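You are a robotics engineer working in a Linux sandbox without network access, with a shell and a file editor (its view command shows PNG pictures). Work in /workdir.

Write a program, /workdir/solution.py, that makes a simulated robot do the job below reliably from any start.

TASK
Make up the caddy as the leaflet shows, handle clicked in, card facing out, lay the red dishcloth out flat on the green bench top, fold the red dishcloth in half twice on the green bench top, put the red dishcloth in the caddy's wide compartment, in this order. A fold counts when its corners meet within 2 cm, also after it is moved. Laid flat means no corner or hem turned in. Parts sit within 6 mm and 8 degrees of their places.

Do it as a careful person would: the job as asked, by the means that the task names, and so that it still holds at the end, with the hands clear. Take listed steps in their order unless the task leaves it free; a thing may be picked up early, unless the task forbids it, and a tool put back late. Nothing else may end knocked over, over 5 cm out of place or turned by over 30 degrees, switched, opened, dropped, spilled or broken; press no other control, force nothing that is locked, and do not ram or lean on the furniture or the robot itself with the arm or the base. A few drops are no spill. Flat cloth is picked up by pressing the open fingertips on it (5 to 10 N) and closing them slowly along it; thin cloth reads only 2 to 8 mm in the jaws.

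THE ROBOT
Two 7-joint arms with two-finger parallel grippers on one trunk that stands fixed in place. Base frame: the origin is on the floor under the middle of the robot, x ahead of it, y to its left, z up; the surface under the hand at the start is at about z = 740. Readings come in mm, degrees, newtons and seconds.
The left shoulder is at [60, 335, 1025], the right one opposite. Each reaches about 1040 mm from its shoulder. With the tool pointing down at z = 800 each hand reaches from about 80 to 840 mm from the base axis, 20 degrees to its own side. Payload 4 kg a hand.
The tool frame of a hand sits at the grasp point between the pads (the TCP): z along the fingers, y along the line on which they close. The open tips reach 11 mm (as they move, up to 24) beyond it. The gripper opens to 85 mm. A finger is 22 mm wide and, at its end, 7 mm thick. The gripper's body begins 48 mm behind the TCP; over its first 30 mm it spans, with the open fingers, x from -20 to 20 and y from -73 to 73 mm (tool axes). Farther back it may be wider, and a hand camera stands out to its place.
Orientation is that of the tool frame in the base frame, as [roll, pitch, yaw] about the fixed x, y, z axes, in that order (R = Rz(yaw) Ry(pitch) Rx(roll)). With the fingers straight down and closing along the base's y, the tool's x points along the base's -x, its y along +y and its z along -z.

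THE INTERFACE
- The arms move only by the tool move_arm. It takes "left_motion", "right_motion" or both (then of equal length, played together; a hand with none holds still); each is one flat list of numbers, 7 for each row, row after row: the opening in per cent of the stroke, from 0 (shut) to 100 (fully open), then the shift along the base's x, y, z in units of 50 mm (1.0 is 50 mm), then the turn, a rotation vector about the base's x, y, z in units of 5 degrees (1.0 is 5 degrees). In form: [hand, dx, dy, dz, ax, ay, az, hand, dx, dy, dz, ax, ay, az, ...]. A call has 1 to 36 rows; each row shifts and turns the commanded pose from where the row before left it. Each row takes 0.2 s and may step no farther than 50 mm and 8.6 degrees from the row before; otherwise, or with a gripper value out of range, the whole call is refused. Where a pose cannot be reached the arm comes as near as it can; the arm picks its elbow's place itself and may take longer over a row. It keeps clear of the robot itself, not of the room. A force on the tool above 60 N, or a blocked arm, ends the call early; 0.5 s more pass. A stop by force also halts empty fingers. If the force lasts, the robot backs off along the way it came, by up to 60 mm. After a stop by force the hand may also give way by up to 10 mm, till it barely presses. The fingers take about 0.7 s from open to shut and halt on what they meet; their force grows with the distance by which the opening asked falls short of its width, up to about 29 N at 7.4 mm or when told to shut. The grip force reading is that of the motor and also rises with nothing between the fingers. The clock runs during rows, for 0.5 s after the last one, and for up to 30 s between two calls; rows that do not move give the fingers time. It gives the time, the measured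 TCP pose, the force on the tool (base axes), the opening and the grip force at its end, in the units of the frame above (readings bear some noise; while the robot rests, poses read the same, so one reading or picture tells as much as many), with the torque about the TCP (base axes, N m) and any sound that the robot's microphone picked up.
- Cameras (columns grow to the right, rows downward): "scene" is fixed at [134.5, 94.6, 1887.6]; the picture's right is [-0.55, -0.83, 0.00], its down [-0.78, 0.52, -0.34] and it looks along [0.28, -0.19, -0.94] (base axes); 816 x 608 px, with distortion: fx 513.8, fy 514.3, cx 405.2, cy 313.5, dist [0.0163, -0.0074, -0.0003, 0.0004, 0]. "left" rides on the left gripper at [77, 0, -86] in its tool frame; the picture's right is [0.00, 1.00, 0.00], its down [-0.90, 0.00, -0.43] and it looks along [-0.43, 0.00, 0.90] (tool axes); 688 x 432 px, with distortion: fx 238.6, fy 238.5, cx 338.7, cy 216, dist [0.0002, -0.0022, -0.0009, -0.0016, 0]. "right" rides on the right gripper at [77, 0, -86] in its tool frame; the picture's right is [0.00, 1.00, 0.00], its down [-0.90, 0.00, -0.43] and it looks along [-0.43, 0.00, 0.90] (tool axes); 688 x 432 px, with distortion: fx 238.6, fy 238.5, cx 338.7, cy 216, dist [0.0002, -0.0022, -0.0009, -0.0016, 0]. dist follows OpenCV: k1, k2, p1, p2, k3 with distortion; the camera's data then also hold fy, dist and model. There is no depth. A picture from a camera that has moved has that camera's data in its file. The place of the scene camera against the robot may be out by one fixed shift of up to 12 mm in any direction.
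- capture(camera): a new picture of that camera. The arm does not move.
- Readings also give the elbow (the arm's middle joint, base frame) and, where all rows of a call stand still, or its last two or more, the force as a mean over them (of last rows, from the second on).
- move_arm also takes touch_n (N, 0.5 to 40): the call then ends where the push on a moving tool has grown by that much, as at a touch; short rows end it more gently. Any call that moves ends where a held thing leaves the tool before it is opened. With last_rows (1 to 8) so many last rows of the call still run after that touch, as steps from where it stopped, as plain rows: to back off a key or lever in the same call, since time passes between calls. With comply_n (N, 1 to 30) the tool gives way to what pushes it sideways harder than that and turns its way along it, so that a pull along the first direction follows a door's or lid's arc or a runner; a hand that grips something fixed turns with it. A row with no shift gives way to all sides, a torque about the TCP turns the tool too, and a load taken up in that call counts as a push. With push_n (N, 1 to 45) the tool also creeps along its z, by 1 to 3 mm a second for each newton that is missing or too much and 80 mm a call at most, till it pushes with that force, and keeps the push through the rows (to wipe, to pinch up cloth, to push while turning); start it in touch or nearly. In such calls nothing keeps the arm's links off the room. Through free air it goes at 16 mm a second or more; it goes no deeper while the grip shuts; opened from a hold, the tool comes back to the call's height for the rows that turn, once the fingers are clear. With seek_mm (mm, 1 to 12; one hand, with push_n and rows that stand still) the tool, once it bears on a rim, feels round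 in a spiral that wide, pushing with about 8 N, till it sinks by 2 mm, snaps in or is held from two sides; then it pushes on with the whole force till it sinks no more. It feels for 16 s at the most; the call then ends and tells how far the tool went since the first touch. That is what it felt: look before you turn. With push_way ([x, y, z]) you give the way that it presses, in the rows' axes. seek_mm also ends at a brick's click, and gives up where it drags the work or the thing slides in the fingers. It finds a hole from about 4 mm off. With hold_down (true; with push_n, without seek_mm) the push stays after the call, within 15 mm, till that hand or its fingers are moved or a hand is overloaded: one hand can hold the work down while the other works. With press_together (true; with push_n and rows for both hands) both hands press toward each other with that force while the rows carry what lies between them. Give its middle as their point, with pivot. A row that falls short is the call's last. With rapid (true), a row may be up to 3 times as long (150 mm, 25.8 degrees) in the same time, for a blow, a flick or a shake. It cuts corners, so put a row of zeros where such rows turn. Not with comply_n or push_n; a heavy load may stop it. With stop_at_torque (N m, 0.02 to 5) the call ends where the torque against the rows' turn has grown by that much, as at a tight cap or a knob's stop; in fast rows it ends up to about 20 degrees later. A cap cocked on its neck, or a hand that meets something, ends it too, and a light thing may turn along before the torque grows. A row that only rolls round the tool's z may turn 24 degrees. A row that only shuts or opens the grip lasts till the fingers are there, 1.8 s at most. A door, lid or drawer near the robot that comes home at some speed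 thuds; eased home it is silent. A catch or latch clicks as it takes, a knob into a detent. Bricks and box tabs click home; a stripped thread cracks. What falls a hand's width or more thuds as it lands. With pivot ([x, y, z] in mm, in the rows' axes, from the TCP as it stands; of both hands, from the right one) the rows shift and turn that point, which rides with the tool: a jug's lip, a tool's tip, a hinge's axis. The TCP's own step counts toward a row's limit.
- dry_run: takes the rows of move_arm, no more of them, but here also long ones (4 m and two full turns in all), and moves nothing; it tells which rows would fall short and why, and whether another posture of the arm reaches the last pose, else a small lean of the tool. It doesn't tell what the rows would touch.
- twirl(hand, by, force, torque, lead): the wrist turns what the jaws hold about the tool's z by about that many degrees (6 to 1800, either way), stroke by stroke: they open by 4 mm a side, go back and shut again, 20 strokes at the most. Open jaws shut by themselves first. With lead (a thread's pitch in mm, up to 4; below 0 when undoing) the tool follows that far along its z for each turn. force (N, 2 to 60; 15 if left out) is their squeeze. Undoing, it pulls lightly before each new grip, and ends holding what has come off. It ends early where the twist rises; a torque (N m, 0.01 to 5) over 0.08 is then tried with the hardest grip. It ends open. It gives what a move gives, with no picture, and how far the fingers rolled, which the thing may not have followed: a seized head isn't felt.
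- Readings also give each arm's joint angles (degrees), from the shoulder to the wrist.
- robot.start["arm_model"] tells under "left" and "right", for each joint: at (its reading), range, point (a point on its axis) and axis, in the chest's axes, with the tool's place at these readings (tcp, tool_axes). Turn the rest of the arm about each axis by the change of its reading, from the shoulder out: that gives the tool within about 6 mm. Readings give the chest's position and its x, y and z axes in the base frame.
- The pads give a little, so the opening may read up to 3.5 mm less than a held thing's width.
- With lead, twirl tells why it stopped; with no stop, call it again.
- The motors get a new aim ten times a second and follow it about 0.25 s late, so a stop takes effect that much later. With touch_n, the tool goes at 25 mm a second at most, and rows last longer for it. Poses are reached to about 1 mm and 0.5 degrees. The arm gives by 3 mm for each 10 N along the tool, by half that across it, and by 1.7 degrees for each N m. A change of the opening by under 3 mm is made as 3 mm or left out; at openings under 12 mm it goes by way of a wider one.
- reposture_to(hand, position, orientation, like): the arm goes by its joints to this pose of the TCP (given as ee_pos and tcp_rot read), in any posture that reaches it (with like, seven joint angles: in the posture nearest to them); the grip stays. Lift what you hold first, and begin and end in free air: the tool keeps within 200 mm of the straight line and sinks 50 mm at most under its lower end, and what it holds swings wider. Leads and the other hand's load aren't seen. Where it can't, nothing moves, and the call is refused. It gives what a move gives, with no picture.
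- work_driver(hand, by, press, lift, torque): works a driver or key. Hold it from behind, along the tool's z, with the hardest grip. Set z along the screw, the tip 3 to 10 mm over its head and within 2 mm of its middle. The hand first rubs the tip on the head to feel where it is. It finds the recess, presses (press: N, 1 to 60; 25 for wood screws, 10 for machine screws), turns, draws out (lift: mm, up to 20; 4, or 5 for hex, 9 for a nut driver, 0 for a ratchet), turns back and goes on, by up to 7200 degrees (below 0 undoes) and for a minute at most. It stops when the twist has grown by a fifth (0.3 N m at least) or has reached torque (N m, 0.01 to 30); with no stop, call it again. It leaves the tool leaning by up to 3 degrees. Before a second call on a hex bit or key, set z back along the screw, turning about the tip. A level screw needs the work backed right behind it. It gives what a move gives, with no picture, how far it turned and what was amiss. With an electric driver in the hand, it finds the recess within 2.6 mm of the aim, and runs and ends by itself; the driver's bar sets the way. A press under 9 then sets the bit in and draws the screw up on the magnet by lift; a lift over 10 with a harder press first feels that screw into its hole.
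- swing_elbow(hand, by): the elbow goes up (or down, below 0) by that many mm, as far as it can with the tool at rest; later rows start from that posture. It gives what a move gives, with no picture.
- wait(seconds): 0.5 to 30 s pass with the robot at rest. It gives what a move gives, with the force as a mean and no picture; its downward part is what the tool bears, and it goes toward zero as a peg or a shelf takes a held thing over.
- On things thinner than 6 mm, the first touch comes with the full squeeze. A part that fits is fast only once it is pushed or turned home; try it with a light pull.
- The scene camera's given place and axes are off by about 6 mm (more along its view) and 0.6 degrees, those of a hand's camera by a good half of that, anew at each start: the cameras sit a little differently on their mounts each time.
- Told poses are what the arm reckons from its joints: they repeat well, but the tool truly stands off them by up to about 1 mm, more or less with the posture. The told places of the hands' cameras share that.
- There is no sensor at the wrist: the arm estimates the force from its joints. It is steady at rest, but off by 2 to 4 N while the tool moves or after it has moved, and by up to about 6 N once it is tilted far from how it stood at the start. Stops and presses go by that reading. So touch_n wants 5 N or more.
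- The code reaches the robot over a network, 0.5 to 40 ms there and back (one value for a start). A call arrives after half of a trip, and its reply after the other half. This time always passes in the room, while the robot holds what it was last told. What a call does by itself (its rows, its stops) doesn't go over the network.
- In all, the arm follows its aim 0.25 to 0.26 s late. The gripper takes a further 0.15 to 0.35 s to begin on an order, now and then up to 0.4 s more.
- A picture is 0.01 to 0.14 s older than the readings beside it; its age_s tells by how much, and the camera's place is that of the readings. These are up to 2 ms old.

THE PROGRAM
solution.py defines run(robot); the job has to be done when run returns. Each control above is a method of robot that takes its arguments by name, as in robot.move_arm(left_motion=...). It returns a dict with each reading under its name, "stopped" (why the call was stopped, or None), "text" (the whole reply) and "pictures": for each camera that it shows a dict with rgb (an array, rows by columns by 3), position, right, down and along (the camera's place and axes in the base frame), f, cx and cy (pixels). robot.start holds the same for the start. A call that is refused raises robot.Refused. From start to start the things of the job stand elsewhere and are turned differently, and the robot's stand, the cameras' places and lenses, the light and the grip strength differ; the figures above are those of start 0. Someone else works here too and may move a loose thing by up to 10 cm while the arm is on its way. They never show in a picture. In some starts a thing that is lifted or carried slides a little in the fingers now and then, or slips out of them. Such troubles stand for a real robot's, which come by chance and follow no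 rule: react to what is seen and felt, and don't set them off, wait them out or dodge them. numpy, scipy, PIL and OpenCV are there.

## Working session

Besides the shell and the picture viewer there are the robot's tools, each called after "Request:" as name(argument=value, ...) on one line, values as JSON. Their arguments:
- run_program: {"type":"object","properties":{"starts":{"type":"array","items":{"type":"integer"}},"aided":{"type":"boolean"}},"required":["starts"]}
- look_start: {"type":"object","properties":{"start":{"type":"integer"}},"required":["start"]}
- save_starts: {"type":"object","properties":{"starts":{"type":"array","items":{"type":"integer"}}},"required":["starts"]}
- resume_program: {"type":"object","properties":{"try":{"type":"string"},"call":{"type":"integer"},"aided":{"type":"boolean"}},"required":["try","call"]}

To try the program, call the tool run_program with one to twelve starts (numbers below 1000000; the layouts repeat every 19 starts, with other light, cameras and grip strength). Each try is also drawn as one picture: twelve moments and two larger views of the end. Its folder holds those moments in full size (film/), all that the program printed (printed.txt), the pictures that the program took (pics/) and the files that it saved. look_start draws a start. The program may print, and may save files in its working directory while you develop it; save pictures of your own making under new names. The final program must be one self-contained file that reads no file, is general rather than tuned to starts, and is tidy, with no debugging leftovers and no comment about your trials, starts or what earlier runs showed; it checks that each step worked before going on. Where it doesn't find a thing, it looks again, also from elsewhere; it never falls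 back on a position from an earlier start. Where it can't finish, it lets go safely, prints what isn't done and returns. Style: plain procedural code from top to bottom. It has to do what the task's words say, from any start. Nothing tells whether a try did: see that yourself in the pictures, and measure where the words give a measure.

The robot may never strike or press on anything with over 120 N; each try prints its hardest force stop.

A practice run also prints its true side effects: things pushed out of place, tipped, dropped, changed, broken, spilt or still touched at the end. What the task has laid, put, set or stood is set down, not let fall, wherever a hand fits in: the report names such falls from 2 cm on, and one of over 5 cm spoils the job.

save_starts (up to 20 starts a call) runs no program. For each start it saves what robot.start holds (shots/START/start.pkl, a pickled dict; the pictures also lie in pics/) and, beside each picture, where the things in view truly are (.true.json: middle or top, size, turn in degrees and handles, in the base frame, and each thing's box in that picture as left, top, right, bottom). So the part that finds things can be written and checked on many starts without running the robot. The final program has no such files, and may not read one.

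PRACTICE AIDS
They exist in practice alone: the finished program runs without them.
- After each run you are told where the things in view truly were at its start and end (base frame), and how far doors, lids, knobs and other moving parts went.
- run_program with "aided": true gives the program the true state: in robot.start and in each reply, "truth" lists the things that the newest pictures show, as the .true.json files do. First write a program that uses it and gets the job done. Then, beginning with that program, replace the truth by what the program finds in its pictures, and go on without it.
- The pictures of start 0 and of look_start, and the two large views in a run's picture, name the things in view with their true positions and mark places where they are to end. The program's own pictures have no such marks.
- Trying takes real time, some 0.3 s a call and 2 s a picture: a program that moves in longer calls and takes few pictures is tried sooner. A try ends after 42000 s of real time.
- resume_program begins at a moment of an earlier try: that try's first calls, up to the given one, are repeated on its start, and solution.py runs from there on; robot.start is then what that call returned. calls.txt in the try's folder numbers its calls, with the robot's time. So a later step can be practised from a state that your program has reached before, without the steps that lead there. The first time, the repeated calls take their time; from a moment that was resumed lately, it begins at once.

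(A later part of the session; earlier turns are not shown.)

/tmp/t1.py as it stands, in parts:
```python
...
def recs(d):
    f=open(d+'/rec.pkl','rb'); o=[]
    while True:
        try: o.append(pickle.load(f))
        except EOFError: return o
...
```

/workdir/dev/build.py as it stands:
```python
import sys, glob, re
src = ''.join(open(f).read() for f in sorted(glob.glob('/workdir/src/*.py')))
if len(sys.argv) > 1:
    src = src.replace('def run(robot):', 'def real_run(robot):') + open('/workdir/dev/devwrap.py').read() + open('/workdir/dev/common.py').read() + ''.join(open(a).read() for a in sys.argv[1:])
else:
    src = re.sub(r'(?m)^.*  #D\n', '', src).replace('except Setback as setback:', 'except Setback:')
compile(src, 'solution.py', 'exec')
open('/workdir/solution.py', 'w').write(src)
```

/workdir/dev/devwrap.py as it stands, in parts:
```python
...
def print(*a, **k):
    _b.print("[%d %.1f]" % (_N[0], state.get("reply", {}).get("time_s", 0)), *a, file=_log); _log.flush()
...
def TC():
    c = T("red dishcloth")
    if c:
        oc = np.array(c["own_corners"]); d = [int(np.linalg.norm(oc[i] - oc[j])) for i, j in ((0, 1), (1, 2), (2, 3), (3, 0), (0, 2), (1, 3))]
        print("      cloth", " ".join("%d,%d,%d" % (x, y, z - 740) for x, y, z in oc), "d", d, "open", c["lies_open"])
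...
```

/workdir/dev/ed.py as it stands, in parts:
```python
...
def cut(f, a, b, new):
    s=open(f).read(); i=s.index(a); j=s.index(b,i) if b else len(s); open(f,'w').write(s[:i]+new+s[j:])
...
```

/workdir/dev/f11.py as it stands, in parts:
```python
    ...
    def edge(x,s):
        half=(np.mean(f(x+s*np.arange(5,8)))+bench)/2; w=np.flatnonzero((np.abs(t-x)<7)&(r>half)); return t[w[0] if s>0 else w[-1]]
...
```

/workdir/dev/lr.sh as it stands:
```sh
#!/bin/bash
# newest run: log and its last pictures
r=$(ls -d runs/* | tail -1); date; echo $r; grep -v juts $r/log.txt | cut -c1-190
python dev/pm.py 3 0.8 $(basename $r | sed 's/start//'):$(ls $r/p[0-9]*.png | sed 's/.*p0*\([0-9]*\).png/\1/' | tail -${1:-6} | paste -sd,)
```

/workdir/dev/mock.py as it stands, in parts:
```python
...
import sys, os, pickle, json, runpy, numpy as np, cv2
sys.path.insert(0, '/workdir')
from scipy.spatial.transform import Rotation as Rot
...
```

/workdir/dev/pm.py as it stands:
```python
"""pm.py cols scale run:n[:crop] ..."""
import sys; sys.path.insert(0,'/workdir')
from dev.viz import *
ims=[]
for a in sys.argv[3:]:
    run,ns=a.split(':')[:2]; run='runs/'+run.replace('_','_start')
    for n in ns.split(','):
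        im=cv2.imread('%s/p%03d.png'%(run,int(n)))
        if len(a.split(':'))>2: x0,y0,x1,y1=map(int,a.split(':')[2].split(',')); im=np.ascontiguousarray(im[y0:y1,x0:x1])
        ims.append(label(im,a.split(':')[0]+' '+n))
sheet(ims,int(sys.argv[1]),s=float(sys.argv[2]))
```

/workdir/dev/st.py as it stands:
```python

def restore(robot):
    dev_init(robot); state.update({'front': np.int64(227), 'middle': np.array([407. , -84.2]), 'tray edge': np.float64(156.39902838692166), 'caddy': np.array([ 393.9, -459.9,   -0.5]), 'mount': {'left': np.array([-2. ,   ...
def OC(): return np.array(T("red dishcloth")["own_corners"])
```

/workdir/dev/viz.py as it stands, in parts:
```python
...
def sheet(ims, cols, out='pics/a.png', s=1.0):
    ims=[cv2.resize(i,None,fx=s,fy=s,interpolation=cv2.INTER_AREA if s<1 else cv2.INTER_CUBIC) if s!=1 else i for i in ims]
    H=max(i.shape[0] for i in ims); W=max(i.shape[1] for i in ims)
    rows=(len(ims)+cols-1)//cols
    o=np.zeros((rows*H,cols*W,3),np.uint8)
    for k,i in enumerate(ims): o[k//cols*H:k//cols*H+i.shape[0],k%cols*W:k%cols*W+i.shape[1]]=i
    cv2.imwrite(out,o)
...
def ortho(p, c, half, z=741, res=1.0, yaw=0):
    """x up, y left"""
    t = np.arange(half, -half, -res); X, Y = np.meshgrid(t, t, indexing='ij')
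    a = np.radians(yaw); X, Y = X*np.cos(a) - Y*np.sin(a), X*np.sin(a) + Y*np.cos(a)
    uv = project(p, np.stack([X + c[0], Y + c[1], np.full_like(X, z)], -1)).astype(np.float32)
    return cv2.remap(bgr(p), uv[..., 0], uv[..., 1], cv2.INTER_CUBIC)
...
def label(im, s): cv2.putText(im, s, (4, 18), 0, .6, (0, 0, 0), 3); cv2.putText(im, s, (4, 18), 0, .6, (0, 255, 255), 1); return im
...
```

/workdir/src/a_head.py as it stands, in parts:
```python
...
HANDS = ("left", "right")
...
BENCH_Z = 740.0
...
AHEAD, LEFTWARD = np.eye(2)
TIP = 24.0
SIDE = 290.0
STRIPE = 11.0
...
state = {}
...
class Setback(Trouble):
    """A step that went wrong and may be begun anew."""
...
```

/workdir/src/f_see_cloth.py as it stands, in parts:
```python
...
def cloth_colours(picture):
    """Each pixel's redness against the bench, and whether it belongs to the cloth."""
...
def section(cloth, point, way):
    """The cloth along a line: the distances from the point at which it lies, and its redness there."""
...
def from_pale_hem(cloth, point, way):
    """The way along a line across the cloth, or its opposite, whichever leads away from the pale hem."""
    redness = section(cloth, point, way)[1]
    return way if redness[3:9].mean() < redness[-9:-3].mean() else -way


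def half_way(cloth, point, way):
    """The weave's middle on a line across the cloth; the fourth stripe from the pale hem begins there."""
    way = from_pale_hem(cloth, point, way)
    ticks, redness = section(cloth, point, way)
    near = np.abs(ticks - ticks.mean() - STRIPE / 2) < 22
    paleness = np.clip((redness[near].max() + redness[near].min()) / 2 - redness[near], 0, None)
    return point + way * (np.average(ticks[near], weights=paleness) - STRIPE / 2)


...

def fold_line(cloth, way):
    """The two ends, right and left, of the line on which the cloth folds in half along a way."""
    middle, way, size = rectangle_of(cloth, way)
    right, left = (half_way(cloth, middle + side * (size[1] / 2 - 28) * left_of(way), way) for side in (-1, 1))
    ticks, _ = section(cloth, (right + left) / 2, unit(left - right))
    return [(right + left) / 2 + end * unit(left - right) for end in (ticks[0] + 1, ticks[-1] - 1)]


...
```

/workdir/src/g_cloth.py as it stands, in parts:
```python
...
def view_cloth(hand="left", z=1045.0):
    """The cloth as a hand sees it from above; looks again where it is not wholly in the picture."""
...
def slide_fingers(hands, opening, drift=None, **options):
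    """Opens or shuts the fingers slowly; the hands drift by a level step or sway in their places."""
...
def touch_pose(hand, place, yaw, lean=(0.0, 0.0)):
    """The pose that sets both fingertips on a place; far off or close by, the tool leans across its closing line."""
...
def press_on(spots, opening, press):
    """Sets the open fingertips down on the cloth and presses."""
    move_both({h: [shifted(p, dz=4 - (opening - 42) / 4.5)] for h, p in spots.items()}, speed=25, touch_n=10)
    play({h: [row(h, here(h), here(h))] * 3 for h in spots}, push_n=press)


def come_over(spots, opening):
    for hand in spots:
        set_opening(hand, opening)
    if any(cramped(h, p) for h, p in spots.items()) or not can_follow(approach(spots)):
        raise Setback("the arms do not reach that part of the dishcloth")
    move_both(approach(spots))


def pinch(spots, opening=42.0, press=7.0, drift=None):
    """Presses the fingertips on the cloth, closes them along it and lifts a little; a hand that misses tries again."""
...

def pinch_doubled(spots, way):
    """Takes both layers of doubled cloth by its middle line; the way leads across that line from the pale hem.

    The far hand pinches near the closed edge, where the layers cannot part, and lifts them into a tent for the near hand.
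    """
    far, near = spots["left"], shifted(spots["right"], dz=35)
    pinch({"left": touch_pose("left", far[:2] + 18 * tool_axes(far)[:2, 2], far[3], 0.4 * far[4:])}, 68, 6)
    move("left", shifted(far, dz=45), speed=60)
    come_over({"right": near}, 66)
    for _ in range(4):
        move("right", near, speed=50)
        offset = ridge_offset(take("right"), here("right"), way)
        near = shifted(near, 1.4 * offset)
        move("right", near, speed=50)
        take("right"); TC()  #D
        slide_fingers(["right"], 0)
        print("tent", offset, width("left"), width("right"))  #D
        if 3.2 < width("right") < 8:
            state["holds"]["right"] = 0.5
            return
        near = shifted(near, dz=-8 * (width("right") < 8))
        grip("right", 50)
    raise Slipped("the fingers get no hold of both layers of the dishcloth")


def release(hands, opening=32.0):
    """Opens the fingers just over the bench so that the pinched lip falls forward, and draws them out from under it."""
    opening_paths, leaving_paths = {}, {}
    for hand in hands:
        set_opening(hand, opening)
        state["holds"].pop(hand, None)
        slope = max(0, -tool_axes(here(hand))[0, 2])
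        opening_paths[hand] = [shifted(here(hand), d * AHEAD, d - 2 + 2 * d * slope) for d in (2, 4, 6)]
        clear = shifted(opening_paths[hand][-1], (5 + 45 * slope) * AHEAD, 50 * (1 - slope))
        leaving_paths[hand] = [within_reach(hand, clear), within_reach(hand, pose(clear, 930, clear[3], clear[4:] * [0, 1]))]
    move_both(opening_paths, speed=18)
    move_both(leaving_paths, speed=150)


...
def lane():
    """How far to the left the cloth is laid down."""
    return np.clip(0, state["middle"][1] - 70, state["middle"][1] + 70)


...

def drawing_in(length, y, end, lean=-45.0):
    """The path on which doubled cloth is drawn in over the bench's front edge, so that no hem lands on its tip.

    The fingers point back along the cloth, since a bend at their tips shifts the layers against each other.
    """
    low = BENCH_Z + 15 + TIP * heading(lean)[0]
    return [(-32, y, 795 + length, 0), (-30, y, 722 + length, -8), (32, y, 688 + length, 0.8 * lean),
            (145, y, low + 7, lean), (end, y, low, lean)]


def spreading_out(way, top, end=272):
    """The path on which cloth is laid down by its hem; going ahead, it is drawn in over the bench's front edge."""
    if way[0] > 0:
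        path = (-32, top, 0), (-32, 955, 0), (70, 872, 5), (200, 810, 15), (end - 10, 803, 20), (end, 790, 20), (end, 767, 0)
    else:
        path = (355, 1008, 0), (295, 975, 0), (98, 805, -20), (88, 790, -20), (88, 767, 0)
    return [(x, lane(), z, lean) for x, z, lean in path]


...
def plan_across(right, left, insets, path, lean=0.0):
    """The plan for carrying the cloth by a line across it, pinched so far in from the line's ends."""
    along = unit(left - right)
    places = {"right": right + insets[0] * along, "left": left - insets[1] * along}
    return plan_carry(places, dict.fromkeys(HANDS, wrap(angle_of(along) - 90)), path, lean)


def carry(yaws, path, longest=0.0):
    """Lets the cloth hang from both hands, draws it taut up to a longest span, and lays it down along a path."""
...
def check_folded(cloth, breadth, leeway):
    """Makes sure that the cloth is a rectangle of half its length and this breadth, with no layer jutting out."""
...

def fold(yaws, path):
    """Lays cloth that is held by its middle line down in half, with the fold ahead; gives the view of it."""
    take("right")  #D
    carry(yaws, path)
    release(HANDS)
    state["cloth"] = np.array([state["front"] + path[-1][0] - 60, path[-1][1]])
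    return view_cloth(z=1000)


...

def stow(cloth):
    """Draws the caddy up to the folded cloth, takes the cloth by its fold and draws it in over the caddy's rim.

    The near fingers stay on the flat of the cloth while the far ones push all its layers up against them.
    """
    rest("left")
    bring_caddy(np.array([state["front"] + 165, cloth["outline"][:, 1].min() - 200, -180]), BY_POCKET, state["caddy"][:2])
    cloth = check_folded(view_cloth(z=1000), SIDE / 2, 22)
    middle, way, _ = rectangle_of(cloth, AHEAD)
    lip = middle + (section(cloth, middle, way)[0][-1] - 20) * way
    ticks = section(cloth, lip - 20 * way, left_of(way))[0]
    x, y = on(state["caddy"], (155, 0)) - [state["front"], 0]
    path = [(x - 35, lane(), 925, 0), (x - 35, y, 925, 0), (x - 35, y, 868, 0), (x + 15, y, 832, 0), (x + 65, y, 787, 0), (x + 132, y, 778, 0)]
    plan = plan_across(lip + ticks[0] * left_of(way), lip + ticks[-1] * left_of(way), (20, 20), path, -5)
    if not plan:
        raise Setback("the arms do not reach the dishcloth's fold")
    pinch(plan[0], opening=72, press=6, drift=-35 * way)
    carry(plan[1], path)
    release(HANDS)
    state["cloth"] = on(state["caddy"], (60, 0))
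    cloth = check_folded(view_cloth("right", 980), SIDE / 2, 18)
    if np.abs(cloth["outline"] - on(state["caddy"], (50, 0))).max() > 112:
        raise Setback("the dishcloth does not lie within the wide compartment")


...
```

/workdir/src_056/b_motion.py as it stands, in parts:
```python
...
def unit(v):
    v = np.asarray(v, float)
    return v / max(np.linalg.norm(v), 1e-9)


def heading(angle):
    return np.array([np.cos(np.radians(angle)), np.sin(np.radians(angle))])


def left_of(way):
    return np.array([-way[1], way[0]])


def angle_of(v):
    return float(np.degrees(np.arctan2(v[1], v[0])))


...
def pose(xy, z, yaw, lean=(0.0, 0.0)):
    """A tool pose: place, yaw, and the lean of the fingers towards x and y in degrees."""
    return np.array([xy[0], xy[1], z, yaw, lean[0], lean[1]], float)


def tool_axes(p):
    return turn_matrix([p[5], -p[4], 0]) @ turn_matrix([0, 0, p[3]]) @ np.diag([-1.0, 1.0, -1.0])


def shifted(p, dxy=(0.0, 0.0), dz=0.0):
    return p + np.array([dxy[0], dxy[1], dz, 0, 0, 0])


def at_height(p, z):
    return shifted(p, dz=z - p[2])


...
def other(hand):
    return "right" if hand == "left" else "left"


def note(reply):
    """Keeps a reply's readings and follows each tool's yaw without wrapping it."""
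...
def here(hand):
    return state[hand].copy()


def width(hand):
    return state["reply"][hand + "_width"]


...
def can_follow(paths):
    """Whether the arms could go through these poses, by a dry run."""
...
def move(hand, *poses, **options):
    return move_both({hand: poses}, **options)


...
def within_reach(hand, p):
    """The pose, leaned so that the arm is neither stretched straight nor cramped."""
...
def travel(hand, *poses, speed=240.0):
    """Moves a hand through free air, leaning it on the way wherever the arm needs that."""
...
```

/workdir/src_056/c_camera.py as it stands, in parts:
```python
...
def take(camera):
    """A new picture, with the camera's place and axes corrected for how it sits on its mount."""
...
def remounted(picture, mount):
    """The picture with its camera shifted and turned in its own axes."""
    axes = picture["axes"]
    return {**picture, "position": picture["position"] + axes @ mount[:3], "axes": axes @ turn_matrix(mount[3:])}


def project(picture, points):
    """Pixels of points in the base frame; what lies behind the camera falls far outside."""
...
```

```bash
cd /workdir; cp -r src src_066; cat dev/ed.py; cat > /tmp/e.py <<'E'
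import sys; sys.path.insert(0,'/workdir')
from dev.ed import *
cut(F,'def half_way','def fold_line','''def stripe_start(ticks, redness, guess):
    """The tick at which a pale stripe begins, near a guess."""
    near = np.abs(ticks - guess - STRIPE / 2) < 22
    paleness = np.clip((redness[near].max() + redness[near].min()) / 2 - redness[near], 0, None)
    return np.average(ticks[near], weights=paleness) - STRIPE / 2


def half_way(cloth, point, way):
    """The weave's middle on a line across the cloth; the fourth stripe from the pale hem begins there."""
    way = from_pale_hem(cloth, point, way)
    ticks, redness = section(cloth, point, way)
    return point + way * stripe_start(ticks, redness, ticks.mean())


def off_centre(picture, p, way):
    """The step from midway between wide open fingers on the cloth to the weave's middle; the way leads from the pale hem."""
    def profile(image, points):
        pixels = project(picture, p[:3] + points[:, None] + ticks[:, None] * np.append(way, 0)).astype(np.float32)
        return np.median(cv2.remap(image, pixels[..., 0], pixels[..., 1], cv2.INTER_LINEAR), 0)

    ticks, (across, _, down) = np.arange(-50, 50.1, 0.2), tool_axes(p).T
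    brightness = profile(picture["rgb"].mean(2, dtype=np.float32), 11 * across + np.arange(-12, 0)[:, None] * down)
    darkening = -np.gradient(gaussian_filter(np.log(brightness + 10), 3)) * np.sign(ticks)
    pad_backs = [ticks[np.argmax(darkening * (np.abs(ticks - side * 41.5) < 6))] for side in (-1, 1)]
    redness = profile(cloth_colours(picture)[0], 18 * down + np.arange(-18, 19)[:, None] * across)
    print("pads", pad_backs, "stripe", stripe_start(ticks, redness, 0), way)  #D
    return way * (stripe_start(ticks, redness, 0) - np.mean(pad_backs))


''')
cut(G,'def pinch_doubled','def release','''def pinch_doubled(cloth, opening=70.5):
    """Takes both layers of doubled cloth in the left hand, by the middle line and nearer to the closed edge.

    They rise alike only if the fingers stand evenly about the lower layer's middle, so the hand is set by sight.
    """
    near, far = fold_line(cloth, -LEFTWARD)
    along = unit(far - near)
    way = from_pale_hem(cloth, far - 60 * along, left_of(along))
    ticks = section(cloth, near + 20 * along, way)[0]
    lower_layer = np.clip(0.36 * (ticks[0] + ticks[-1]), -2.3, 2.3) * way
    spot = touch_pose("left", far - 60 * along + lower_layer, 180 + angle_of(along))
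    come_over({"left": spot}, opening)
    for last in (False, False, False, True):
        press_on({"left": spot}, opening, 6)
        miss = off_centre(take("left"), here("left"), way) + lower_layer
        print("centre", here("left"), width("left"), lower_layer, miss)  #D
        if last or np.linalg.norm(miss) < 0.7:
            break
        spot[:2] = here("left")[:2] + miss
        move("left", shifted(here("left"), dz=12), shifted(spot, dz=8), speed=50)
    TC()  #D
    slide_fingers(["left"], 0, push_n=6)
    print("pinch", here("left"), width("left")); TC()  #D
    state["holds"]["left"] = 1.6
    move("left", shifted(here("left"), dz=22), speed=60)
    state["holds"]["left"] = 0.5


''')
cut(G,'def drawing_in','def spreading_out','''def drawing_in(length, y, end, lean=-45.0, out=32.0):
    """The path on which doubled cloth is drawn in over the bench's front edge, so that no hem lands on its tip.

    The fingers point back along the cloth, since a bend at their tips shifts the layers against each other.
    """
    low = BENCH_Z + 15 + TIP * heading(lean)[0]
    return [(-out, y, 795 + length, 0), (2 - out, y, 722 + length, -8), (32, y, 688 + length, 0.8 * lean),
            (145, y, low + 7, lean), (end, y, low, lean)]


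''')
cut(G,'def fold(yaws','def stow','''def leave_folded(hands, path):
    """Lets go of cloth that has been laid down along a path, with its fold ahead; gives the view of it."""
    release(hands)
    state["cloth"] = np.array([state["front"] + path[-1][0] - 60, path[-1][1]])
    return view_cloth(z=1000)


def fold_first(cloth):
    """Lifts the cloth by both ends of its middle line, so that it hangs in half, and lays it down."""
    path = drawing_in(117, lane(), max(195, 480 - state["front"]))
    plan = plan_across(*fold_line(cloth, AHEAD), (16, 16), path)
    if not plan:
        raise Setback("the arms do not reach the dishcloth's middle line")
    pinch(plan[0])
    carry(plan[1], path)
    return check_folded(leave_folded(HANDS, path), SIDE, 18)


def fold_second(cloth, leeway):
    """Lifts the doubled cloth by its middle, so that it hangs in half again, turns it square and lays it down."""
    path = drawing_in(112, 36, max(180, 440 - state["front"]), -32, 52)
    stations = [within_reach("left", pose((state["front"] + x, y), z, 270, lean * AHEAD)) for x, y, z, lean in path]
    pinch_doubled(cloth)
    travel("left", at_height(here("left"), 930), speed=120)
    TC()  #D
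    travel("left", at_height(stations[0], 930), stations[0], speed=150)
    print("hangs", here("left"), width("left")); TC()  #D
    move("left", *stations[1:], speed=140)
    print("laid", here("left"), width("left")); TC()  #D
    return check_folded(leave_folded(["left"], path), SIDE / 2, leeway)


''')
E
python /tmp/e.py; cat > dev/e39.py <<'E'
def dev_main(robot):
    restore(robot)
    cloth = view_cloth(z=1000); TC()
    for out in (52, 70, 90):
        st = [within_reach("left", pose((state["front"] + x, y), z, 270, lean * AHEAD)) for x, y, z, lean in drawing_in(112, 36, 213, -32, out)]
        print(out, can_follow({"left": st}), st[:2])
    stow(fold_second(cloth, 30))
E
python dev/build.py dev/st.py dev/e39.py; cat dev/mock.py | head -60
```

```text
def sub(f, a, b):
    s=open(f).read(); assert s.count(a)==1, (f,a,s.count(a)); open(f,'w').write(s.replace(a,b))
def cut(f, a, b, new):
    s=open(f).read(); i=s.index(a); j=s.index(b,i) if b else len(s); open(f,'w').write(s[:i]+new+s[j:])
A,B,C,D,E,F,G=['/workdir/src/'+n+'.py' for n in 'a_head b_motion c_camera d_see_parts e_assembly f_see_cloth g_cloth'.split()]
"""kinematic mock: python dev/mock.py START"""
import sys, os, pickle, json, runpy, numpy as np, cv2
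sys.path.insert(0, '/workdir')
from scipy.spatial.transform import Rotation as Rot
from dev.viz import project
class Refused(Exception): pass
class Mock:
    Refused = Refused
    def __init__(s, i):
        s.start = pickle.load(open(f'/workdir/shots/{i}/start.pkl', 'rb'))
        T = {}
        for c in ['scene', 'left', 'right']:
            for t in json.load(open(f'/workdir/shots/{i}/pics/000_{c}.true.json'))['things']: T[t['name']] = t
        s.T = T; s.start['truth'] = list(T.values()); s.t = 0
        s.p = {h: np.array(s.start[h + '_ee_pos']) for h in ('left', 'right')}
        s.R = {h: Rot.from_euler('xyz', s.start[h + '_tcp_rot'], degrees=True).as_matrix() for h in s.p}
        s.w = {h: 85. for h in s.p}; s.yaw = {h: 0. if s.start[h + '_joint angles'][6] * (1 if h == 'left' else -1) > 0 else 360. for h in s.p}
    def reply(s, stopped=None):
        r = dict(stopped=stopped, text='', time_s=s.t, pictures={}, truth=s.start['truth'])
        for h in s.p:
            sh = np.array([60, 335 if h == 'left' else -335, 1025]); d = s.p[h] - sh
            j7 = np.degrees(np.arctan2(d[1], d[0])) + 180 - s.yaw[h]
            r.update({h + '_ee_pos': list(s.p[h]), h + '_tcp_rot': list(Rot.from_matrix(s.R[h]).as_euler('xyz', degrees=True)), h + '_wrist_force': [0, 0, 0], h + '_mean force': [0, 0, 0], h + '_moment': [0, 0, 0], h + '_width': max(s.w[h], 2.5), h + '_grasp_force': 0, h + '_joint angles': [0] * 6 + [j7 * (1 if h == 'left' else -1)]})
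        return r
    def move_arm(s, left_motion=None, right_motion=None, **kw):
        for h, m in (('left', left_motion), ('right', right_motion)):
            if m is None: continue
            m = np.array(m).reshape(-1, 7); k = 3 if kw.get('rapid') else 1
            assert 1 <= len(m) <= 36
            for r in m:
                if not (np.linalg.norm(r[1:4]) <= k + 1e-6 and np.linalg.norm(r[4:]) * 5 <= 8.6 * k and 0 <= r[0] <= 100): raise Refused(str(r))
                s.p[h] = s.p[h] + r[1:4] * 50; s.R[h] = Rot.from_rotvec(r[4:] * 5, degrees=True).as_matrix() @ s.R[h]; s.w[h] = r[0] * .85; s.yaw[h] += r[6] * 5
                if kw.get('touch_n') and s.p[h][2] < 765: s.p[h][2] = 765
            sh = np.array([60, 335 if h == 'left' else -335, 1025]); d = s.p[h] - sh
            st = np.linalg.norm(d - 310 * s.R[h][:, 2]); j7 = np.degrees(np.arctan2(d[1], d[0])) + 180 - s.yaw[h]
            if st > 715 or abs(j7) > 165: print('  WARN', h, s.p[h].round(), 'stretch %.0f j7 %.0f' % (st, j7))
        s.t += len(left_motion or right_motion) / 7 * .2 + .5
        return s.reply()
    def reposture_to(s, hand, position, orientation, like=None):
        s.p[hand] = np.array(position); s.R[hand] = Rot.from_euler("xyz", orientation, degrees=True).as_matrix(); s.yaw[hand] = 180.; return s.reply()
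    def dry_run(s, left_motion=None, right_motion=None):
        for m in [m for m in (left_motion, right_motion) if m]:
            m = np.array(m).reshape(-1, 7); print('  dry rows', len(m), 'length %.0f turn %.0f' % (np.linalg.norm(m[:, 1:4], axis=1).sum() * 50, np.linalg.norm(m[:, 4:], axis=1).sum() * 5)); assert len(m) <= 36
        return dict(text='every row is in reach', stopped=None)
    def wait(s, seconds): s.t += seconds; return s.reply()
    def capture(s, camera):
        p = dict(s.start['pictures'][camera])
        if camera != 'scene':
            R = s.R[camera]; p.update(position=s.p[camera] + R @ [77, 0, -86], right=R @ [0, 1, 0], down=R @ [-.903, 0, -.43], along=R @ [-.43, 0, .903])
            im = np.zeros((432, 688, 3), np.uint8); im[:] = (130, 160, 150)
            c = np.array(s.T['red dishcloth']['centre']); c[2] = 741
            q = c + np.array([[125, 125, 0], [125, -125, 0], [-125, -125, 0], [-125, 125, 0]]) @ Rot.from_euler('z', 10, degrees=True).as_matrix()
            cv2.fillPoly(im, [project(p, q).astype(np.int32)], (200, 70, 70)); p['rgb'] = im
        return dict(stopped=None, text='', pictures={camera: p}, truth=s.start['truth'])
if __name__ == '__main__':
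    os.makedirs('/tmp/mock', exist_ok=True); os.chdir('/tmp/mock'); os.system('rm -f *')
    m = Mock(int(sys.argv[1])); runpy.run_path('/workdir/solution.py')['run'](m)
    print('sim time', m.t); os.system('tail -%s log.txt | cut -c1-200' % (sys.argv[2] if len(sys.argv) > 2 else 12))
```

```bash
cd /workdir; cat > /tmp/t.py <<'E'
import sys,glob,re; sys.path.insert(0,'/workdir')
from dev.viz import *
m=lib(); g=m.off_centre.__globals__
for d in ('runs/065_start58','runs/066_start58'):
    last=None
    for r in recs(d):
        if 'right_ee_pos' in r: last=r
        if r['call']=='capture' and r['kw']['camera']=='right' and last['right_width']>60 and last['right_ee_pos'][2]<850:
            m.note(last); p=m.remounted(pic(r),np.array([-1.1,3.4,3.6,-.1,-.2,.1]))
            print(r['n'],last['right_width'],m.off_centre(p,m.here('right'),np.array([0,-1.])))
E
python /tmp/t.py
```

```text
pads [np.float64(-41.59999999999988), np.float64(39.60000000000127)] stripe 6.738406288883461 [ 0. -1.]
14 65.5 [ 0.         -7.73840629]
pads [np.float64(-41.59999999999988), np.float64(39.40000000000127)] stripe 9.217135654688226 [ 0. -1.]
14 65.5 [  0.         -10.31713565]
pads [np.float64(-41.199999999999875), np.float64(40.00000000000128)] stripe 10.878913237692664 [ 0. -1.]
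16 65.5 [  0.         -11.47891324]
```

Request:
resume_program(try="runs/044_start58", call=251, aided=true)

```text
start 58: the program ran to its end; ended at 563 s after 55 calls; force stops 0; side effects: none; picture: runs/067_start58/film.png
truly, at the start (base frame, mm): teal caddy middle [415.0, -329.0, 760.0], turned -100.0 degrees; white caddy insert middle [430.0, 270.0, 771.0], turned 0.0 degrees; dish gel bottle middle [329.0, 342.0, 810.0], turned -90.0 degrees; scouring powder tub middle [330.0, 270.0, 796.0], turned -90.0 degrees; pot brush middle [330.0, 198.0, 790.0], turned -90.0 degrees; combo price card middle [262.0, 320.0, 773.0], turned -90.0 degrees; green scouring pad middle [262.0, 208.0, 771.0], turned -90.0 degrees; teal caddy handle middle [495.0, 271.0, 811.0], turned 0.0 degrees; red dishcloth middle [467.0, 36.0, 757.0], its own corners [[432.0, 108.0, 742.0], [371.0, -2.0, 750.0], [437.0, -30.0, 765.0], [591.0, 84.0, 741.0]], 32% lying open; green bench top top [620.0, -35.0, 740.0], turned 90.0 degrees; caddy's wide compartment top [395.0, -377.0, 744.0], turned -100.0 degrees; caddy parts tray middle [380.0, 270.0, 755.0], turned -90.0 degrees; caddy leaflet middle [739.0, -46.0, 873.0], turned -105.0 degrees
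truly, at the end (base frame, mm): teal caddy middle [391.0, -265.0, 760.0], turned -179.0 degrees; white caddy insert middle [499.0, -251.0, 769.0], turned -179.0 degrees; dish gel bottle middle [505.0, -186.0, 808.0], turned -179.0 degrees; scouring powder tub middle [506.0, -250.0, 794.0], turned -180.0 degrees; pot brush middle [507.0, -317.0, 788.0], turned 180.0 degrees; combo price card middle [338.0, -144.0, 779.0], turned -179.0 degrees; green scouring pad middle [342.0, -373.0, 777.0], turned -180.0 degrees; teal caddy handle middle [449.0, -253.0, 809.0], turned -179.0 degrees; red dishcloth middle [329.0, -263.0, 749.0], its own corners [[287.0, -344.0, 751.0], [256.0, -332.0, 745.0], [271.0, -348.0, 745.0], [271.0, -333.0, 754.0]], 26% lying open; green bench top top [620.0, -35.0, 740.0], turned 90.0 degrees; caddy's wide compartment top [341.0, -254.0, 744.0], turned -179.0 degrees; caddy parts tray middle [379.0, 270.0, 755.0], turned -90.0 degrees; yellow t-shirt middle [748.0, 360.0, 772.0], its own corners (two of the hem, then the upper outer ends) [[669.0, 355.0, 741.0], [741.0, 363.0, 741.0], [797.0, 261.0, 741.0], [693.0, 437.0, 741.0]], the middle of its top edge [832.0, 337.0, 745.0], 20% lying open
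```

```bash
cd /workdir; bash dev/lr.sh 6
```

```text
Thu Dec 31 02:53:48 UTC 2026
runs/067_start58
[2 460.9]    see: area 0.53 whole ['0:4/f2', '0:145/f2', '2:142/f5', '2:2/f6'] open 0.52
[2 460.9]       cloth 336,137,7 336,-158,3 337,-164,1 335,131,3 d [295, 6, 295, 7, 301, 289] open 0.52
[3 460.9] 52 True [array([175.,  36., 907., 270.,   0.,   0.]), array([177.,  36., 834., 270.,  -8.,  -0.])]
[4 460.9] 70 True [array([157.,  36., 907., 270.,   0.,   0.]), array([159.,  36., 834., 270.,  -8.,  -0.])]
[5 460.9] 90 True [array([137.,  36., 907., 270.,   0.,   0.]), array([139.,  36., 834., 270.,  -8.,  -0.])]
[10 466.9] pads [np.float64(-40.19999999999986), np.float64(44.000000000001336)] stripe -0.6242359644192126 [-0. -1.]
[10 466.9] centre [414.9 -16.6 758.3 178.1   0.2  -0. ] 70.9 [-0.1 -1.8] [0.  0.7]
[14 470.1] pads [np.float64(-40.19999999999986), np.float64(44.20000000000134)] stripe 0.3180204697750879 [-0. -1.]
[14 470.1] centre [415.2 -15.5 758.2 178.1   0.3  -0. ] 70.9 [-0.1 -1.8] [-0.  -0.1]
[14 470.1]       cloth 336,137,7 336,-158,3 337,-164,1 335,131,3 d [295, 6, 295, 7, 301, 289] open 0.52
[15 474.7] pinch [415.7 -16.4 766.2 177.9   0.2  -0.2] 3.2
[15 474.7]       cloth 345,110,8 353,-137,3 353,-144,1 343,105,3 d [247, 7, 249, 7, 254, 242] open 0.4
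[17 477.8]       cloth 346,-10,44 369,-43,39 372,-29,28 358,-11,37 d [40, 18, 24, 13, 35, 33] open 0.1
[18 480.9] hangs [174.8  36.3 906.9 270.    0.1  -0.1] 3.2
[18 480.9]       cloth 189,-19,17 215,-5,16 208,-2,2 184,-11,12 d [29, 15, 27, 10, 29, 31] open 0.1
[19 484.4] laid [440.2  35.7 775.  270.2 -31.9  -0.2] 3.2
[19 484.4]       cloth 295,-15,12 306,-29,1 293,-25,1 296,-5,12 d [20, 13, 23, 10, 15, 28] open 0.23
[23 491.4]    see: area 0.28 whole ['3:189/f10', '1:135/f2'] open 0.26
[23 491.4] FOLDED [158.  158.7] 1.11 jut 10.9
[23 491.4]       cloth 299,-14,10 308,-29,1 295,-24,1 298,-5,10 d [19, 13, 21, 9, 14, 27] open 0.26
[26 498.9] spot caddy [ 393.1 -459.4   -0.6] 0.70 [ 1.1  0.3 -0.6]
[29 506.3] caddy grip 72.0 [ 0.2 -0.4 -1.9 -0.  -0.1  0. ]
[37 525.0] spot caddy [ 393.5 -253.5 -179.8] 0.67 [ 2.6 -0.1 -0.8]
[40 531.4]    see: area 0.28 whole ['3:189/f11', '1:136/f3'] open 0.26
[40 531.4] FOLDED [158.  159.2] 1.11 jut 11.6
[40 531.4]       cloth 299,-14,10 308,-29,1 295,-24,1 298,-5,10 d [19, 13, 21, 9, 14, 27] open 0.26
[46 543.3] pinch [('left', array([420.9,  81.1, 766.9, 258.2,  -5.2,  -4. ]), 11.6), ('right', array([398.3, -23.4, 768.8,  77.9,  -3.4,   6.1]), 4.4)]
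[46 543.3]       cloth 307,-33,8 308,-33,1 295,-29,1 296,-12,11 d [7, 13, 19, 23, 14, 26] open 0.2
[47 544.2]    lifted [11.2, 4.4]
[49 547.8] hangs [(array([203.5,  40.1, 925.5, 270.1,  -0.2,  -4.9]), 11.6), (array([203.5, -68.8, 924.6,  90.1,  -0.3,   4.9]), 4.4)]
[49 547.8]       cloth 194,-106,79 230,-85,32 224,-88,52 188,-92,61 d [62, 21, 37, 23, 44, 51] open 0.08
[50 552.5] laid [(array([ 370.7, -200.9,  777.2,  270. ,   -0.2,   -5.1]), 11.6), (array([ 371. , -307.8,  778.1,   90.1,   -0.3,    5.2]), 4.4)]
[50 552.5]       cloth 288,-344,11 256,-332,5 272,-348,5 272,-334,15 d [34, 22, 17, 19, 17, 18] open 0.22
[55 563.5]    see: area 0.27 whole ['0:118/f12'] open 0.26
[55 563.5] FOLDED [156.7 159.8] 1.09 jut 4.2
[55 563.5]       cloth 287,-344,11 256,-332,5 271,-348,5 271,-333,14 d [33, 21, 17, 19, 17, 17] open 0.26
```

View /workdir/pics/a.png

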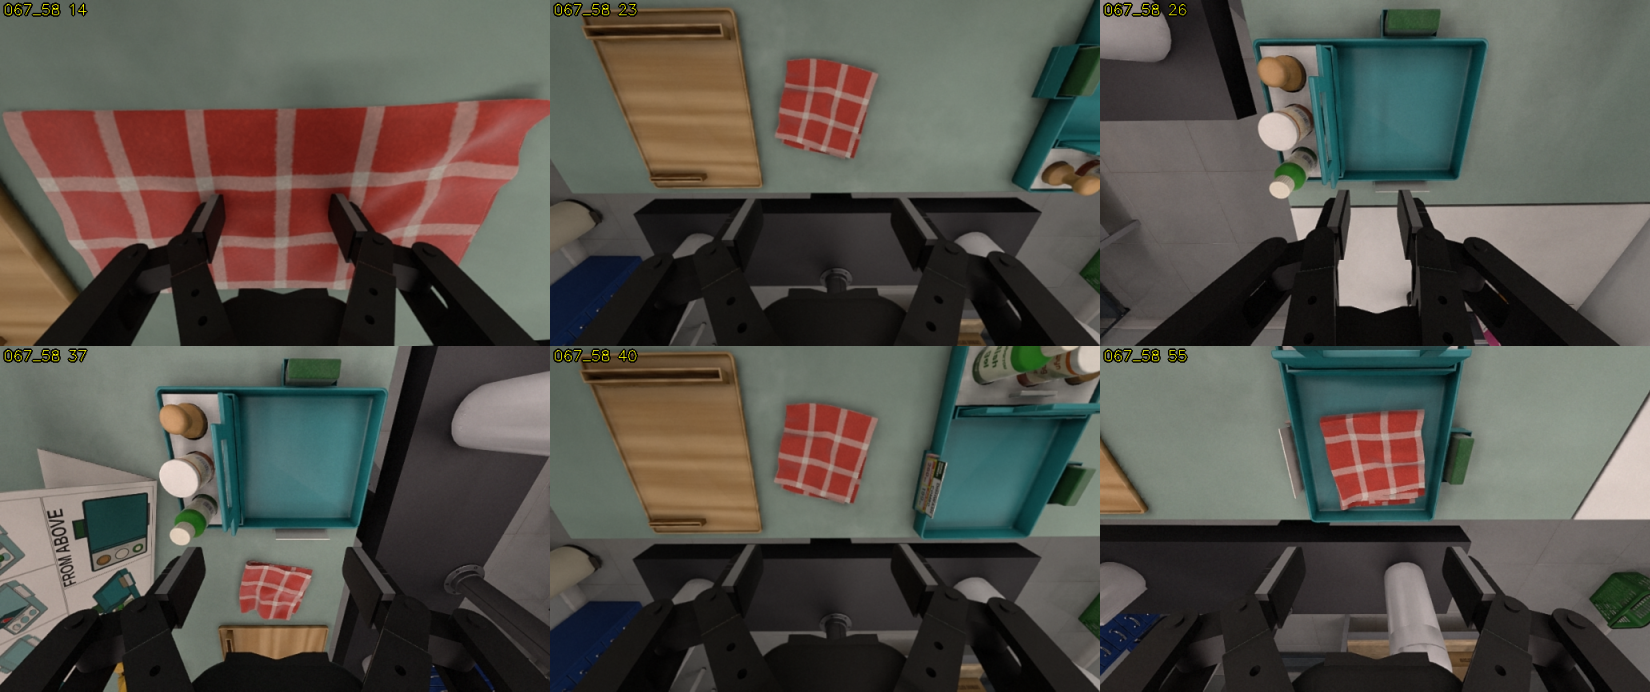

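```bash
cd /workdir; python dev/f7.py 042 044 056 2>&1 | cut -c1-220
```

```text
042 31 d02-d13 ['-2'] nearR 0 nearL 3 sides 292 292 292 291 z [1 1 0 0] pred +1.5 pinched +1.0 hang +2.5 laid +1.0 end +1.0
042 33 d02-d13 ['+2'] nearR 0 nearL 3 sides 293 291 289 292 z [0 3 0 0] pred -1.5 pinched -1.5 hang -3.5 laid -3.0 end -2.5
042 33 d02-d13 ['+9'] nearR 1 nearL 0 sides 292 294 289 294 z [3 0 0 4] pred +6.5 pinched +6.5 hang +6.0 laid +4.5 end +4.5
042 34 d02-d13 ['+10'] nearR 1 nearL 0 sides 289 294 293 292 z [0 7 0 0] pred +7.0 pinched +3.0 hang +6.0 laid +4.5 end +4.5
042 35 d02-d13 ['+8'] nearR 3 nearL 2 sides 291 296 293 291 z [0 1 0 0] pred +5.5 pinched +1.0 hang +6.5 laid +1.5 end +2.0
042 36 d02-d13 ['+6'] nearR 1 nearL 0 sides 290 297 289 293 z [2 1 0 0] pred +4.4 pinched +8.0 hang +9.0 laid +5.0 end +5.0
042 37 d02-d13 ['+11'] nearR 0 nearL 3 sides 294 294 291 294 z [0 0 0 0] pred -7.5 pinched -2.5 hang -6.0 laid -5.0 end -5.0
042 38 d02-d13 ['+4'] nearR 1 nearL 0 sides 285 294 288 291 z [0 5 0 0] pred +3.1 pinched -5.0 hang +0.0 laid -0.5 end -0.5
042 39 d02-d13 ['+8', '+3'] nearR 0 nearL 3 sides 292 293 293 294 z [1 0 0 0] pred -2.0 pinched -2.0 hang -2.5 laid -2.0 end -2.0
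042 40 d02-d13 ['-11', '+4'] nearR 0 nearL 3 sides 289 294 292 287 z [3 3 0 3] pred -3.0 pinched -7.0 hang -4.0 laid -3.5 end -4.0
042 41 d02-d13 ['+18'] nearR 1 nearL 0 sides 292 292 283 279 z [ 2  1  0 17] pred +12.8 pinched +4.0 hang +8.0 laid +4.0 end +3.5
042 42 d02-d13 ['+8'] nearR 0 nearL 3 sides 294 292 292 297 z [1 2 0 0] pred -5.5 pinched -1.0 hang -5.5 laid -3.5 end -3.5
044 55 d02-d13 ['+2'] nearR 1 nearL 0 sides 293 288 285 291 z [1 1 5 5] pred +1.5 pinched +19.0 hang +7.0 laid +3.0 end +2.5
044 56 d02-d13 [] nearR 1 nearL 0 sides 295 290 266 292 z [0 1 0 0] pred +18.2 pinched +23.0 hang +10.0 laid +3.5 end +4.0
044 56 d02-d13 ['+1'] nearR 3 nearL 2 sides 286 288 292 285 z [11  0  2  1] pred +0.6 pinched +4.0 hang +4.5 laid +4.0 end +3.0
044 58 d02-d13 ['+4'] nearR 1 nearL 0 sides 291 292 292 292 z [4 0 0 0] pred +2.5 pinched +6.0 hang +6.5 laid +6.5 end +6.0
044 58 d02-d13 ['+3', '+1'] nearR 1 nearL 2 sides 290 295 292 290 z [2 0 4 4] pred +0.5 pinched +3.0 hang +14.5 laid -0.5 end -1.5
044 58 d02-d13 ['-2', '+3'] nearR 0 nearL 1 sides 289 295 288 289 z [ 4  0  3 11] pred -2.4 pinched -5.0 hang -1.0 laid +0.0 end +0.0
044 58 d02-d13 ['+6', '-4'] nearR 3 nearL 0 sides 290 291 290 288 z [4 0 6 6] pred -2.5 pinched +1.0 hang +0.5 laid -0.5 end +0.0
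044 59 d02-d13 ['+1'] nearR 2 nearL 1 sides 292 295 294 293 z [2 4 0 0] pred -1.0 pinched -0.5 hang -1.5 laid -1.5 end -1.5
044 61 d02-d13 ['+8'] nearR 0 nearL 3 sides 294 291 291 297 z [0 2 0 0] pred -5.5 pinched -1.0 hang -5.5 laid -4.0 end -3.5
044 62 d02-d13 ['+11', '+8'] nearR 1 nearL 0 sides 292 293 290 293 z [0 7 0 0] pred +5.9 pinched +2.5 hang +6.0 laid +5.0 end +4.5
044 63 d02-d13 ['+9'] nearR 1 nearL 0 sides 293 293 292 293 z [2 0 0 0] pred +6.5 pinched +3.5 hang +6.5 laid +5.0 end +5.0
044 63 d02-d13 ['+2', '+3'] nearR 3 nearL 2 sides 292 289 292 293 z [0 0 0 0] pred +2.0 pinched +0.5 hang +3.5 laid +2.5 end +2.0
044 63 d02-d13 ['+5'] nearR 3 nearL 2 sides 293 294 293 293 z [0 0 0 0] pred +3.5 pinched +2.0 hang +3.5 laid +1.5 end +1.5
044 63 d02-d13 ['+9'] nearR 0 nearL 1 sides 282 288 290 291 z [ 9 16  2  3] pred -6.4 pinched -7.5 hang -16.0 laid -10.0 end -9.5
044 63 d02-d13 ['+17'] nearR 1 nearL 2 sides 293 289 293 279 z [7 1 1 4] pred +12.3 pinched +9.5 hang +5.0 laid +27.0 end +26.5
044 64 d02-d13 ['+12'] nearR 0 nearL 3 sides 295 292 294 288 z [1 3 1 0] pred -8.4 pinched -7.5 hang -14.0 laid -8.0 end -7.5
044 64 d02-d13 [] nearR 3 nearL 0 sides 296 289 278 284 z [ 0  0  1 23] pred +15.5 pinched +3.5 hang +9.0 laid +5.5 end +5.0
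044 64 d02-d13 ['+13'] nearR 3 nearL 2 sides 286 290 293 289 z [0 4 1 0] pred +9.0 pinched -9.5 hang +9.5 laid +6.0 end +6.5
044 64 d02-d13 [] nearR 3 nearL 0 sides 279 274 280 276 z [ 2  0  0 18] pred +32.0 pinched +31.0 hang +21.5 laid +16.0 end +16.0
044 64 d02-d13 [] nearR 1 nearL 0 sides 287 279 289 284 z [ 6 15  4  0] pred +15.3 pinched +5.5 hang +6.5 laid +5.0 end +5.0
044 66 d02-d13 ['+22', '+11'] nearR 1 nearL 0 sides 295 294 287 294 z [0 1 0 9] pred +7.9 pinched +3.0 hang +5.5 laid +4.0 end +4.0
044 66 d02-d13 ['+9'] nearR 3 nearL 0 sides 294 291 290 296 z [3 0 0 0] pred +6.5 pinched +2.5 hang +4.5 laid +4.5 end +3.5
044 66 d02-d13 ['+5'] nearR 2 nearL 3 sides 291 295 290 291 z [3 0 0 0] pred -3.5 pinched +1.0 hang -4.0 laid -2.0 end -2.0
056 67 d02-d13 ['+8'] nearR 1 nearL 0 sides 293 292 292 296 z [0 1 0 1] pred +5.5 pinched +8.5 hang +8.5 laid +5.0 end +4.5
056 67 d02-d13 ['+21'] nearR 0 nearL 3 sides 289 281 292 291 z [0 9 0 0] pred -14.8 pinched -13.5 hang -11.5 laid -7.5 end -8.0
056 67 d02-d13 ['+1', '+16', '+7'] nearR 3 nearL 2 sides 289 294 291 292 z [ 0 10  0  0] pred +4.9 pinched +1.0 hang +5.5 laid +2.5 end +3.0
056 69 d02-d13 ['+8'] nearR 0 nearL 3 sides 294 294 289 295 z [0 1 0 0] pred -6.0 pinched +0.0 hang -3.5 laid -3.5 end -3.0
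056 69 d02-d13 ['+8', '+6', '+12', '+11'] nearR 3 nearL 0 sides 292 292 291 291 z [0 0 4 8] pred +8.0 pinched +1.5 hang +7.0 laid +6.0 end +6.0
056 69 d02-d13 ['+3', '+0'] nearR 1 nearL 2 sides 279 294 293 290 z [ 4  0  4 10] pred +0.0 pinched +4.0 hang +6.0 laid +2.5 end +2.5
056 70 d02-d13 ['+5'] nearR 1 nearL 0 sides 294 286 288 292 z [ 0  1 13  0] pred +3.2 pinched +12.0 hang +13.0 laid +10.0 end +10.0
056 71 d02-d13 ['+8', '+4'] nearR 3 nearL 2 sides 294 290 292 293 z [2 0 0 0] pred +2.5 pinched +9.0 hang +17.5 laid +0.0 end +0.0
056 72 d02-d13 ['+3'] nearR 1 nearL 0 sides 289 295 295 293 z [0 2 0 1] pred +2.1 pinched -7.0 hang +1.5 laid +0.5 end +0.5
056 73 d02-d13 ['+4'] nearR 2 nearL 1 sides 293 292 290 293 z [0 5 0 1] pred -2.9 pinched +5.5 hang -2.0 laid -2.5 end -2.5
056 73 d02-d13 [] nearR 1 nearL 0 sides 276 266 284 291 z [ 0 15  0  8] pred +10.5 pinched +12.0 hang +9.0 laid +8.0 end +7.5
056 73 d02-d13 [] nearR 0 nearL 1 sides 289 292 275 281 z [5 0 6 0] pred -20.0 pinched -10.0 hang -10.0 laid -6.5 end -6.5
056 74 d02-d13 ['-0'] nearR 1 nearL 0 sides 290 288 292 290 z [0 0 0 0] pred -0.0 pinched -2.0 hang +2.0 laid +1.0 end +1.0
056 75 d02-d13 ['+11'] nearR 0 nearL 3 sides 293 295 292 290 z [0 1 0 0] pred -8.0 pinched -3.5 hang -8.0 laid -6.5 end -7.0
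056 75 d02-d13 ['+10', '+3'] nearR 3 nearL 0 sides 291 291 293 289 z [0 0 1 2] pred +2.0 pinched +4.0 hang +4.0 laid -3.5 end -3.0
056 75 d02-d13 ['+11'] nearR 3 nearL 2 sides 288 294 290 291 z [0 4 1 0] pred +7.5 pinched +6.0 hang +6.0 laid +5.5 end +4.5
056 76 d02-d13 ['+11'] nearR 0 nearL 3 sides 295 292 289 295 z [0 1 0 0] pred -7.5 pinched -2.5 hang -8.0 laid -5.0 end -5.5
056 76 d02-d13 ['+6'] nearR 2 nearL 1 sides 294 295 290 284 z [0 0 1 0] pred -4.5 pinched -1.5 hang -8.5 laid -7.0 end -7.0
056 76 d02-d13 ['+1'] nearR 1 nearL 0 sides 297 290 278 291 z [0 0 0 9] pred +0.9 pinched +5.0 hang +1.5 laid +0.0 end +0.0
056 77 d02-d13 ['+4'] nearR 3 nearL 2 sides 286 292 286 294 z [ 0 10  0  1] pred +2.9 pinched +4.5 hang +6.5 laid +4.0 end +4.0
056 77 d02-d13 ['+3', '+11'] nearR 1 nearL 2 sides 291 294 281 287 z [3 0 6 8] pred +7.5 pinched +6.5 hang +1.0 laid +2.5 end +2.5
056 77 d02-d13 ['+18'] nearR 1 nearL 2 sides 289 291 283 289 z [6 0 5 8] pred +12.9 pinched +6.5 hang +11.0 laid +6.5 end +6.5
056 78 d02-d13 ['-3'] nearR 2 nearL 3 sides 293 290 291 290 z [ 0  0 11  0] pred +1.9 pinched +5.0 hang -0.5 laid -1.0 end -1.0
```

```bash
cd /workdir; cat > dev/g3.py <<'E'
"""first fold-1 views, shading enhanced"""
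import sys,glob; sys.path.insert(0,'/workdir')
from dev.viz import *
oc=lambda r: np.array(tr(r,'red dishcloth')['own_corners'])
ims=[]
for run in sys.argv[1:]:
  for d in sorted(glob.glob('/workdir/runs/%s_start*'%run)):
    R=recs(d)
    for k,r in enumerate(R):
        if r['call']=='move_arm' and 'slide_fingers' in r['who'] and 'fold_first' in r['who']: top=np.argsort(oc(R[k-3])[:,0])[:2]
        if r['call']=='capture' and 'fold_first' in r['who'] and 'view_cloth' in r['who']:
            c=oc(r); low=[i for i in range(4) if i not in top]
            tR,tL=sorted(top,key=lambda i:c[i,1]); lR,lL=sorted(low,key=lambda i:c[i,1])
            im=ortho(pic(r),c[:,:2].mean(0)+[70,0],165,743,0.8)[90:320]
            g=im[...,2].astype(np.float32); g=np.clip((g/np.median(g[60:170,80:330])-1)*700+128,0,255).astype(np.uint8)
            ims.append(label(cv2.cvtColor(g,cv2.COLOR_GRAY2BGR),'%s oL %+d oR %+d'%(d[-2:],c[lL,1]-c[tL,1],c[lR,1]-c[tR,1]))); break
sheet(ims,4)
E
python dev/g3.py 044 056
```

```text
(no output)
```

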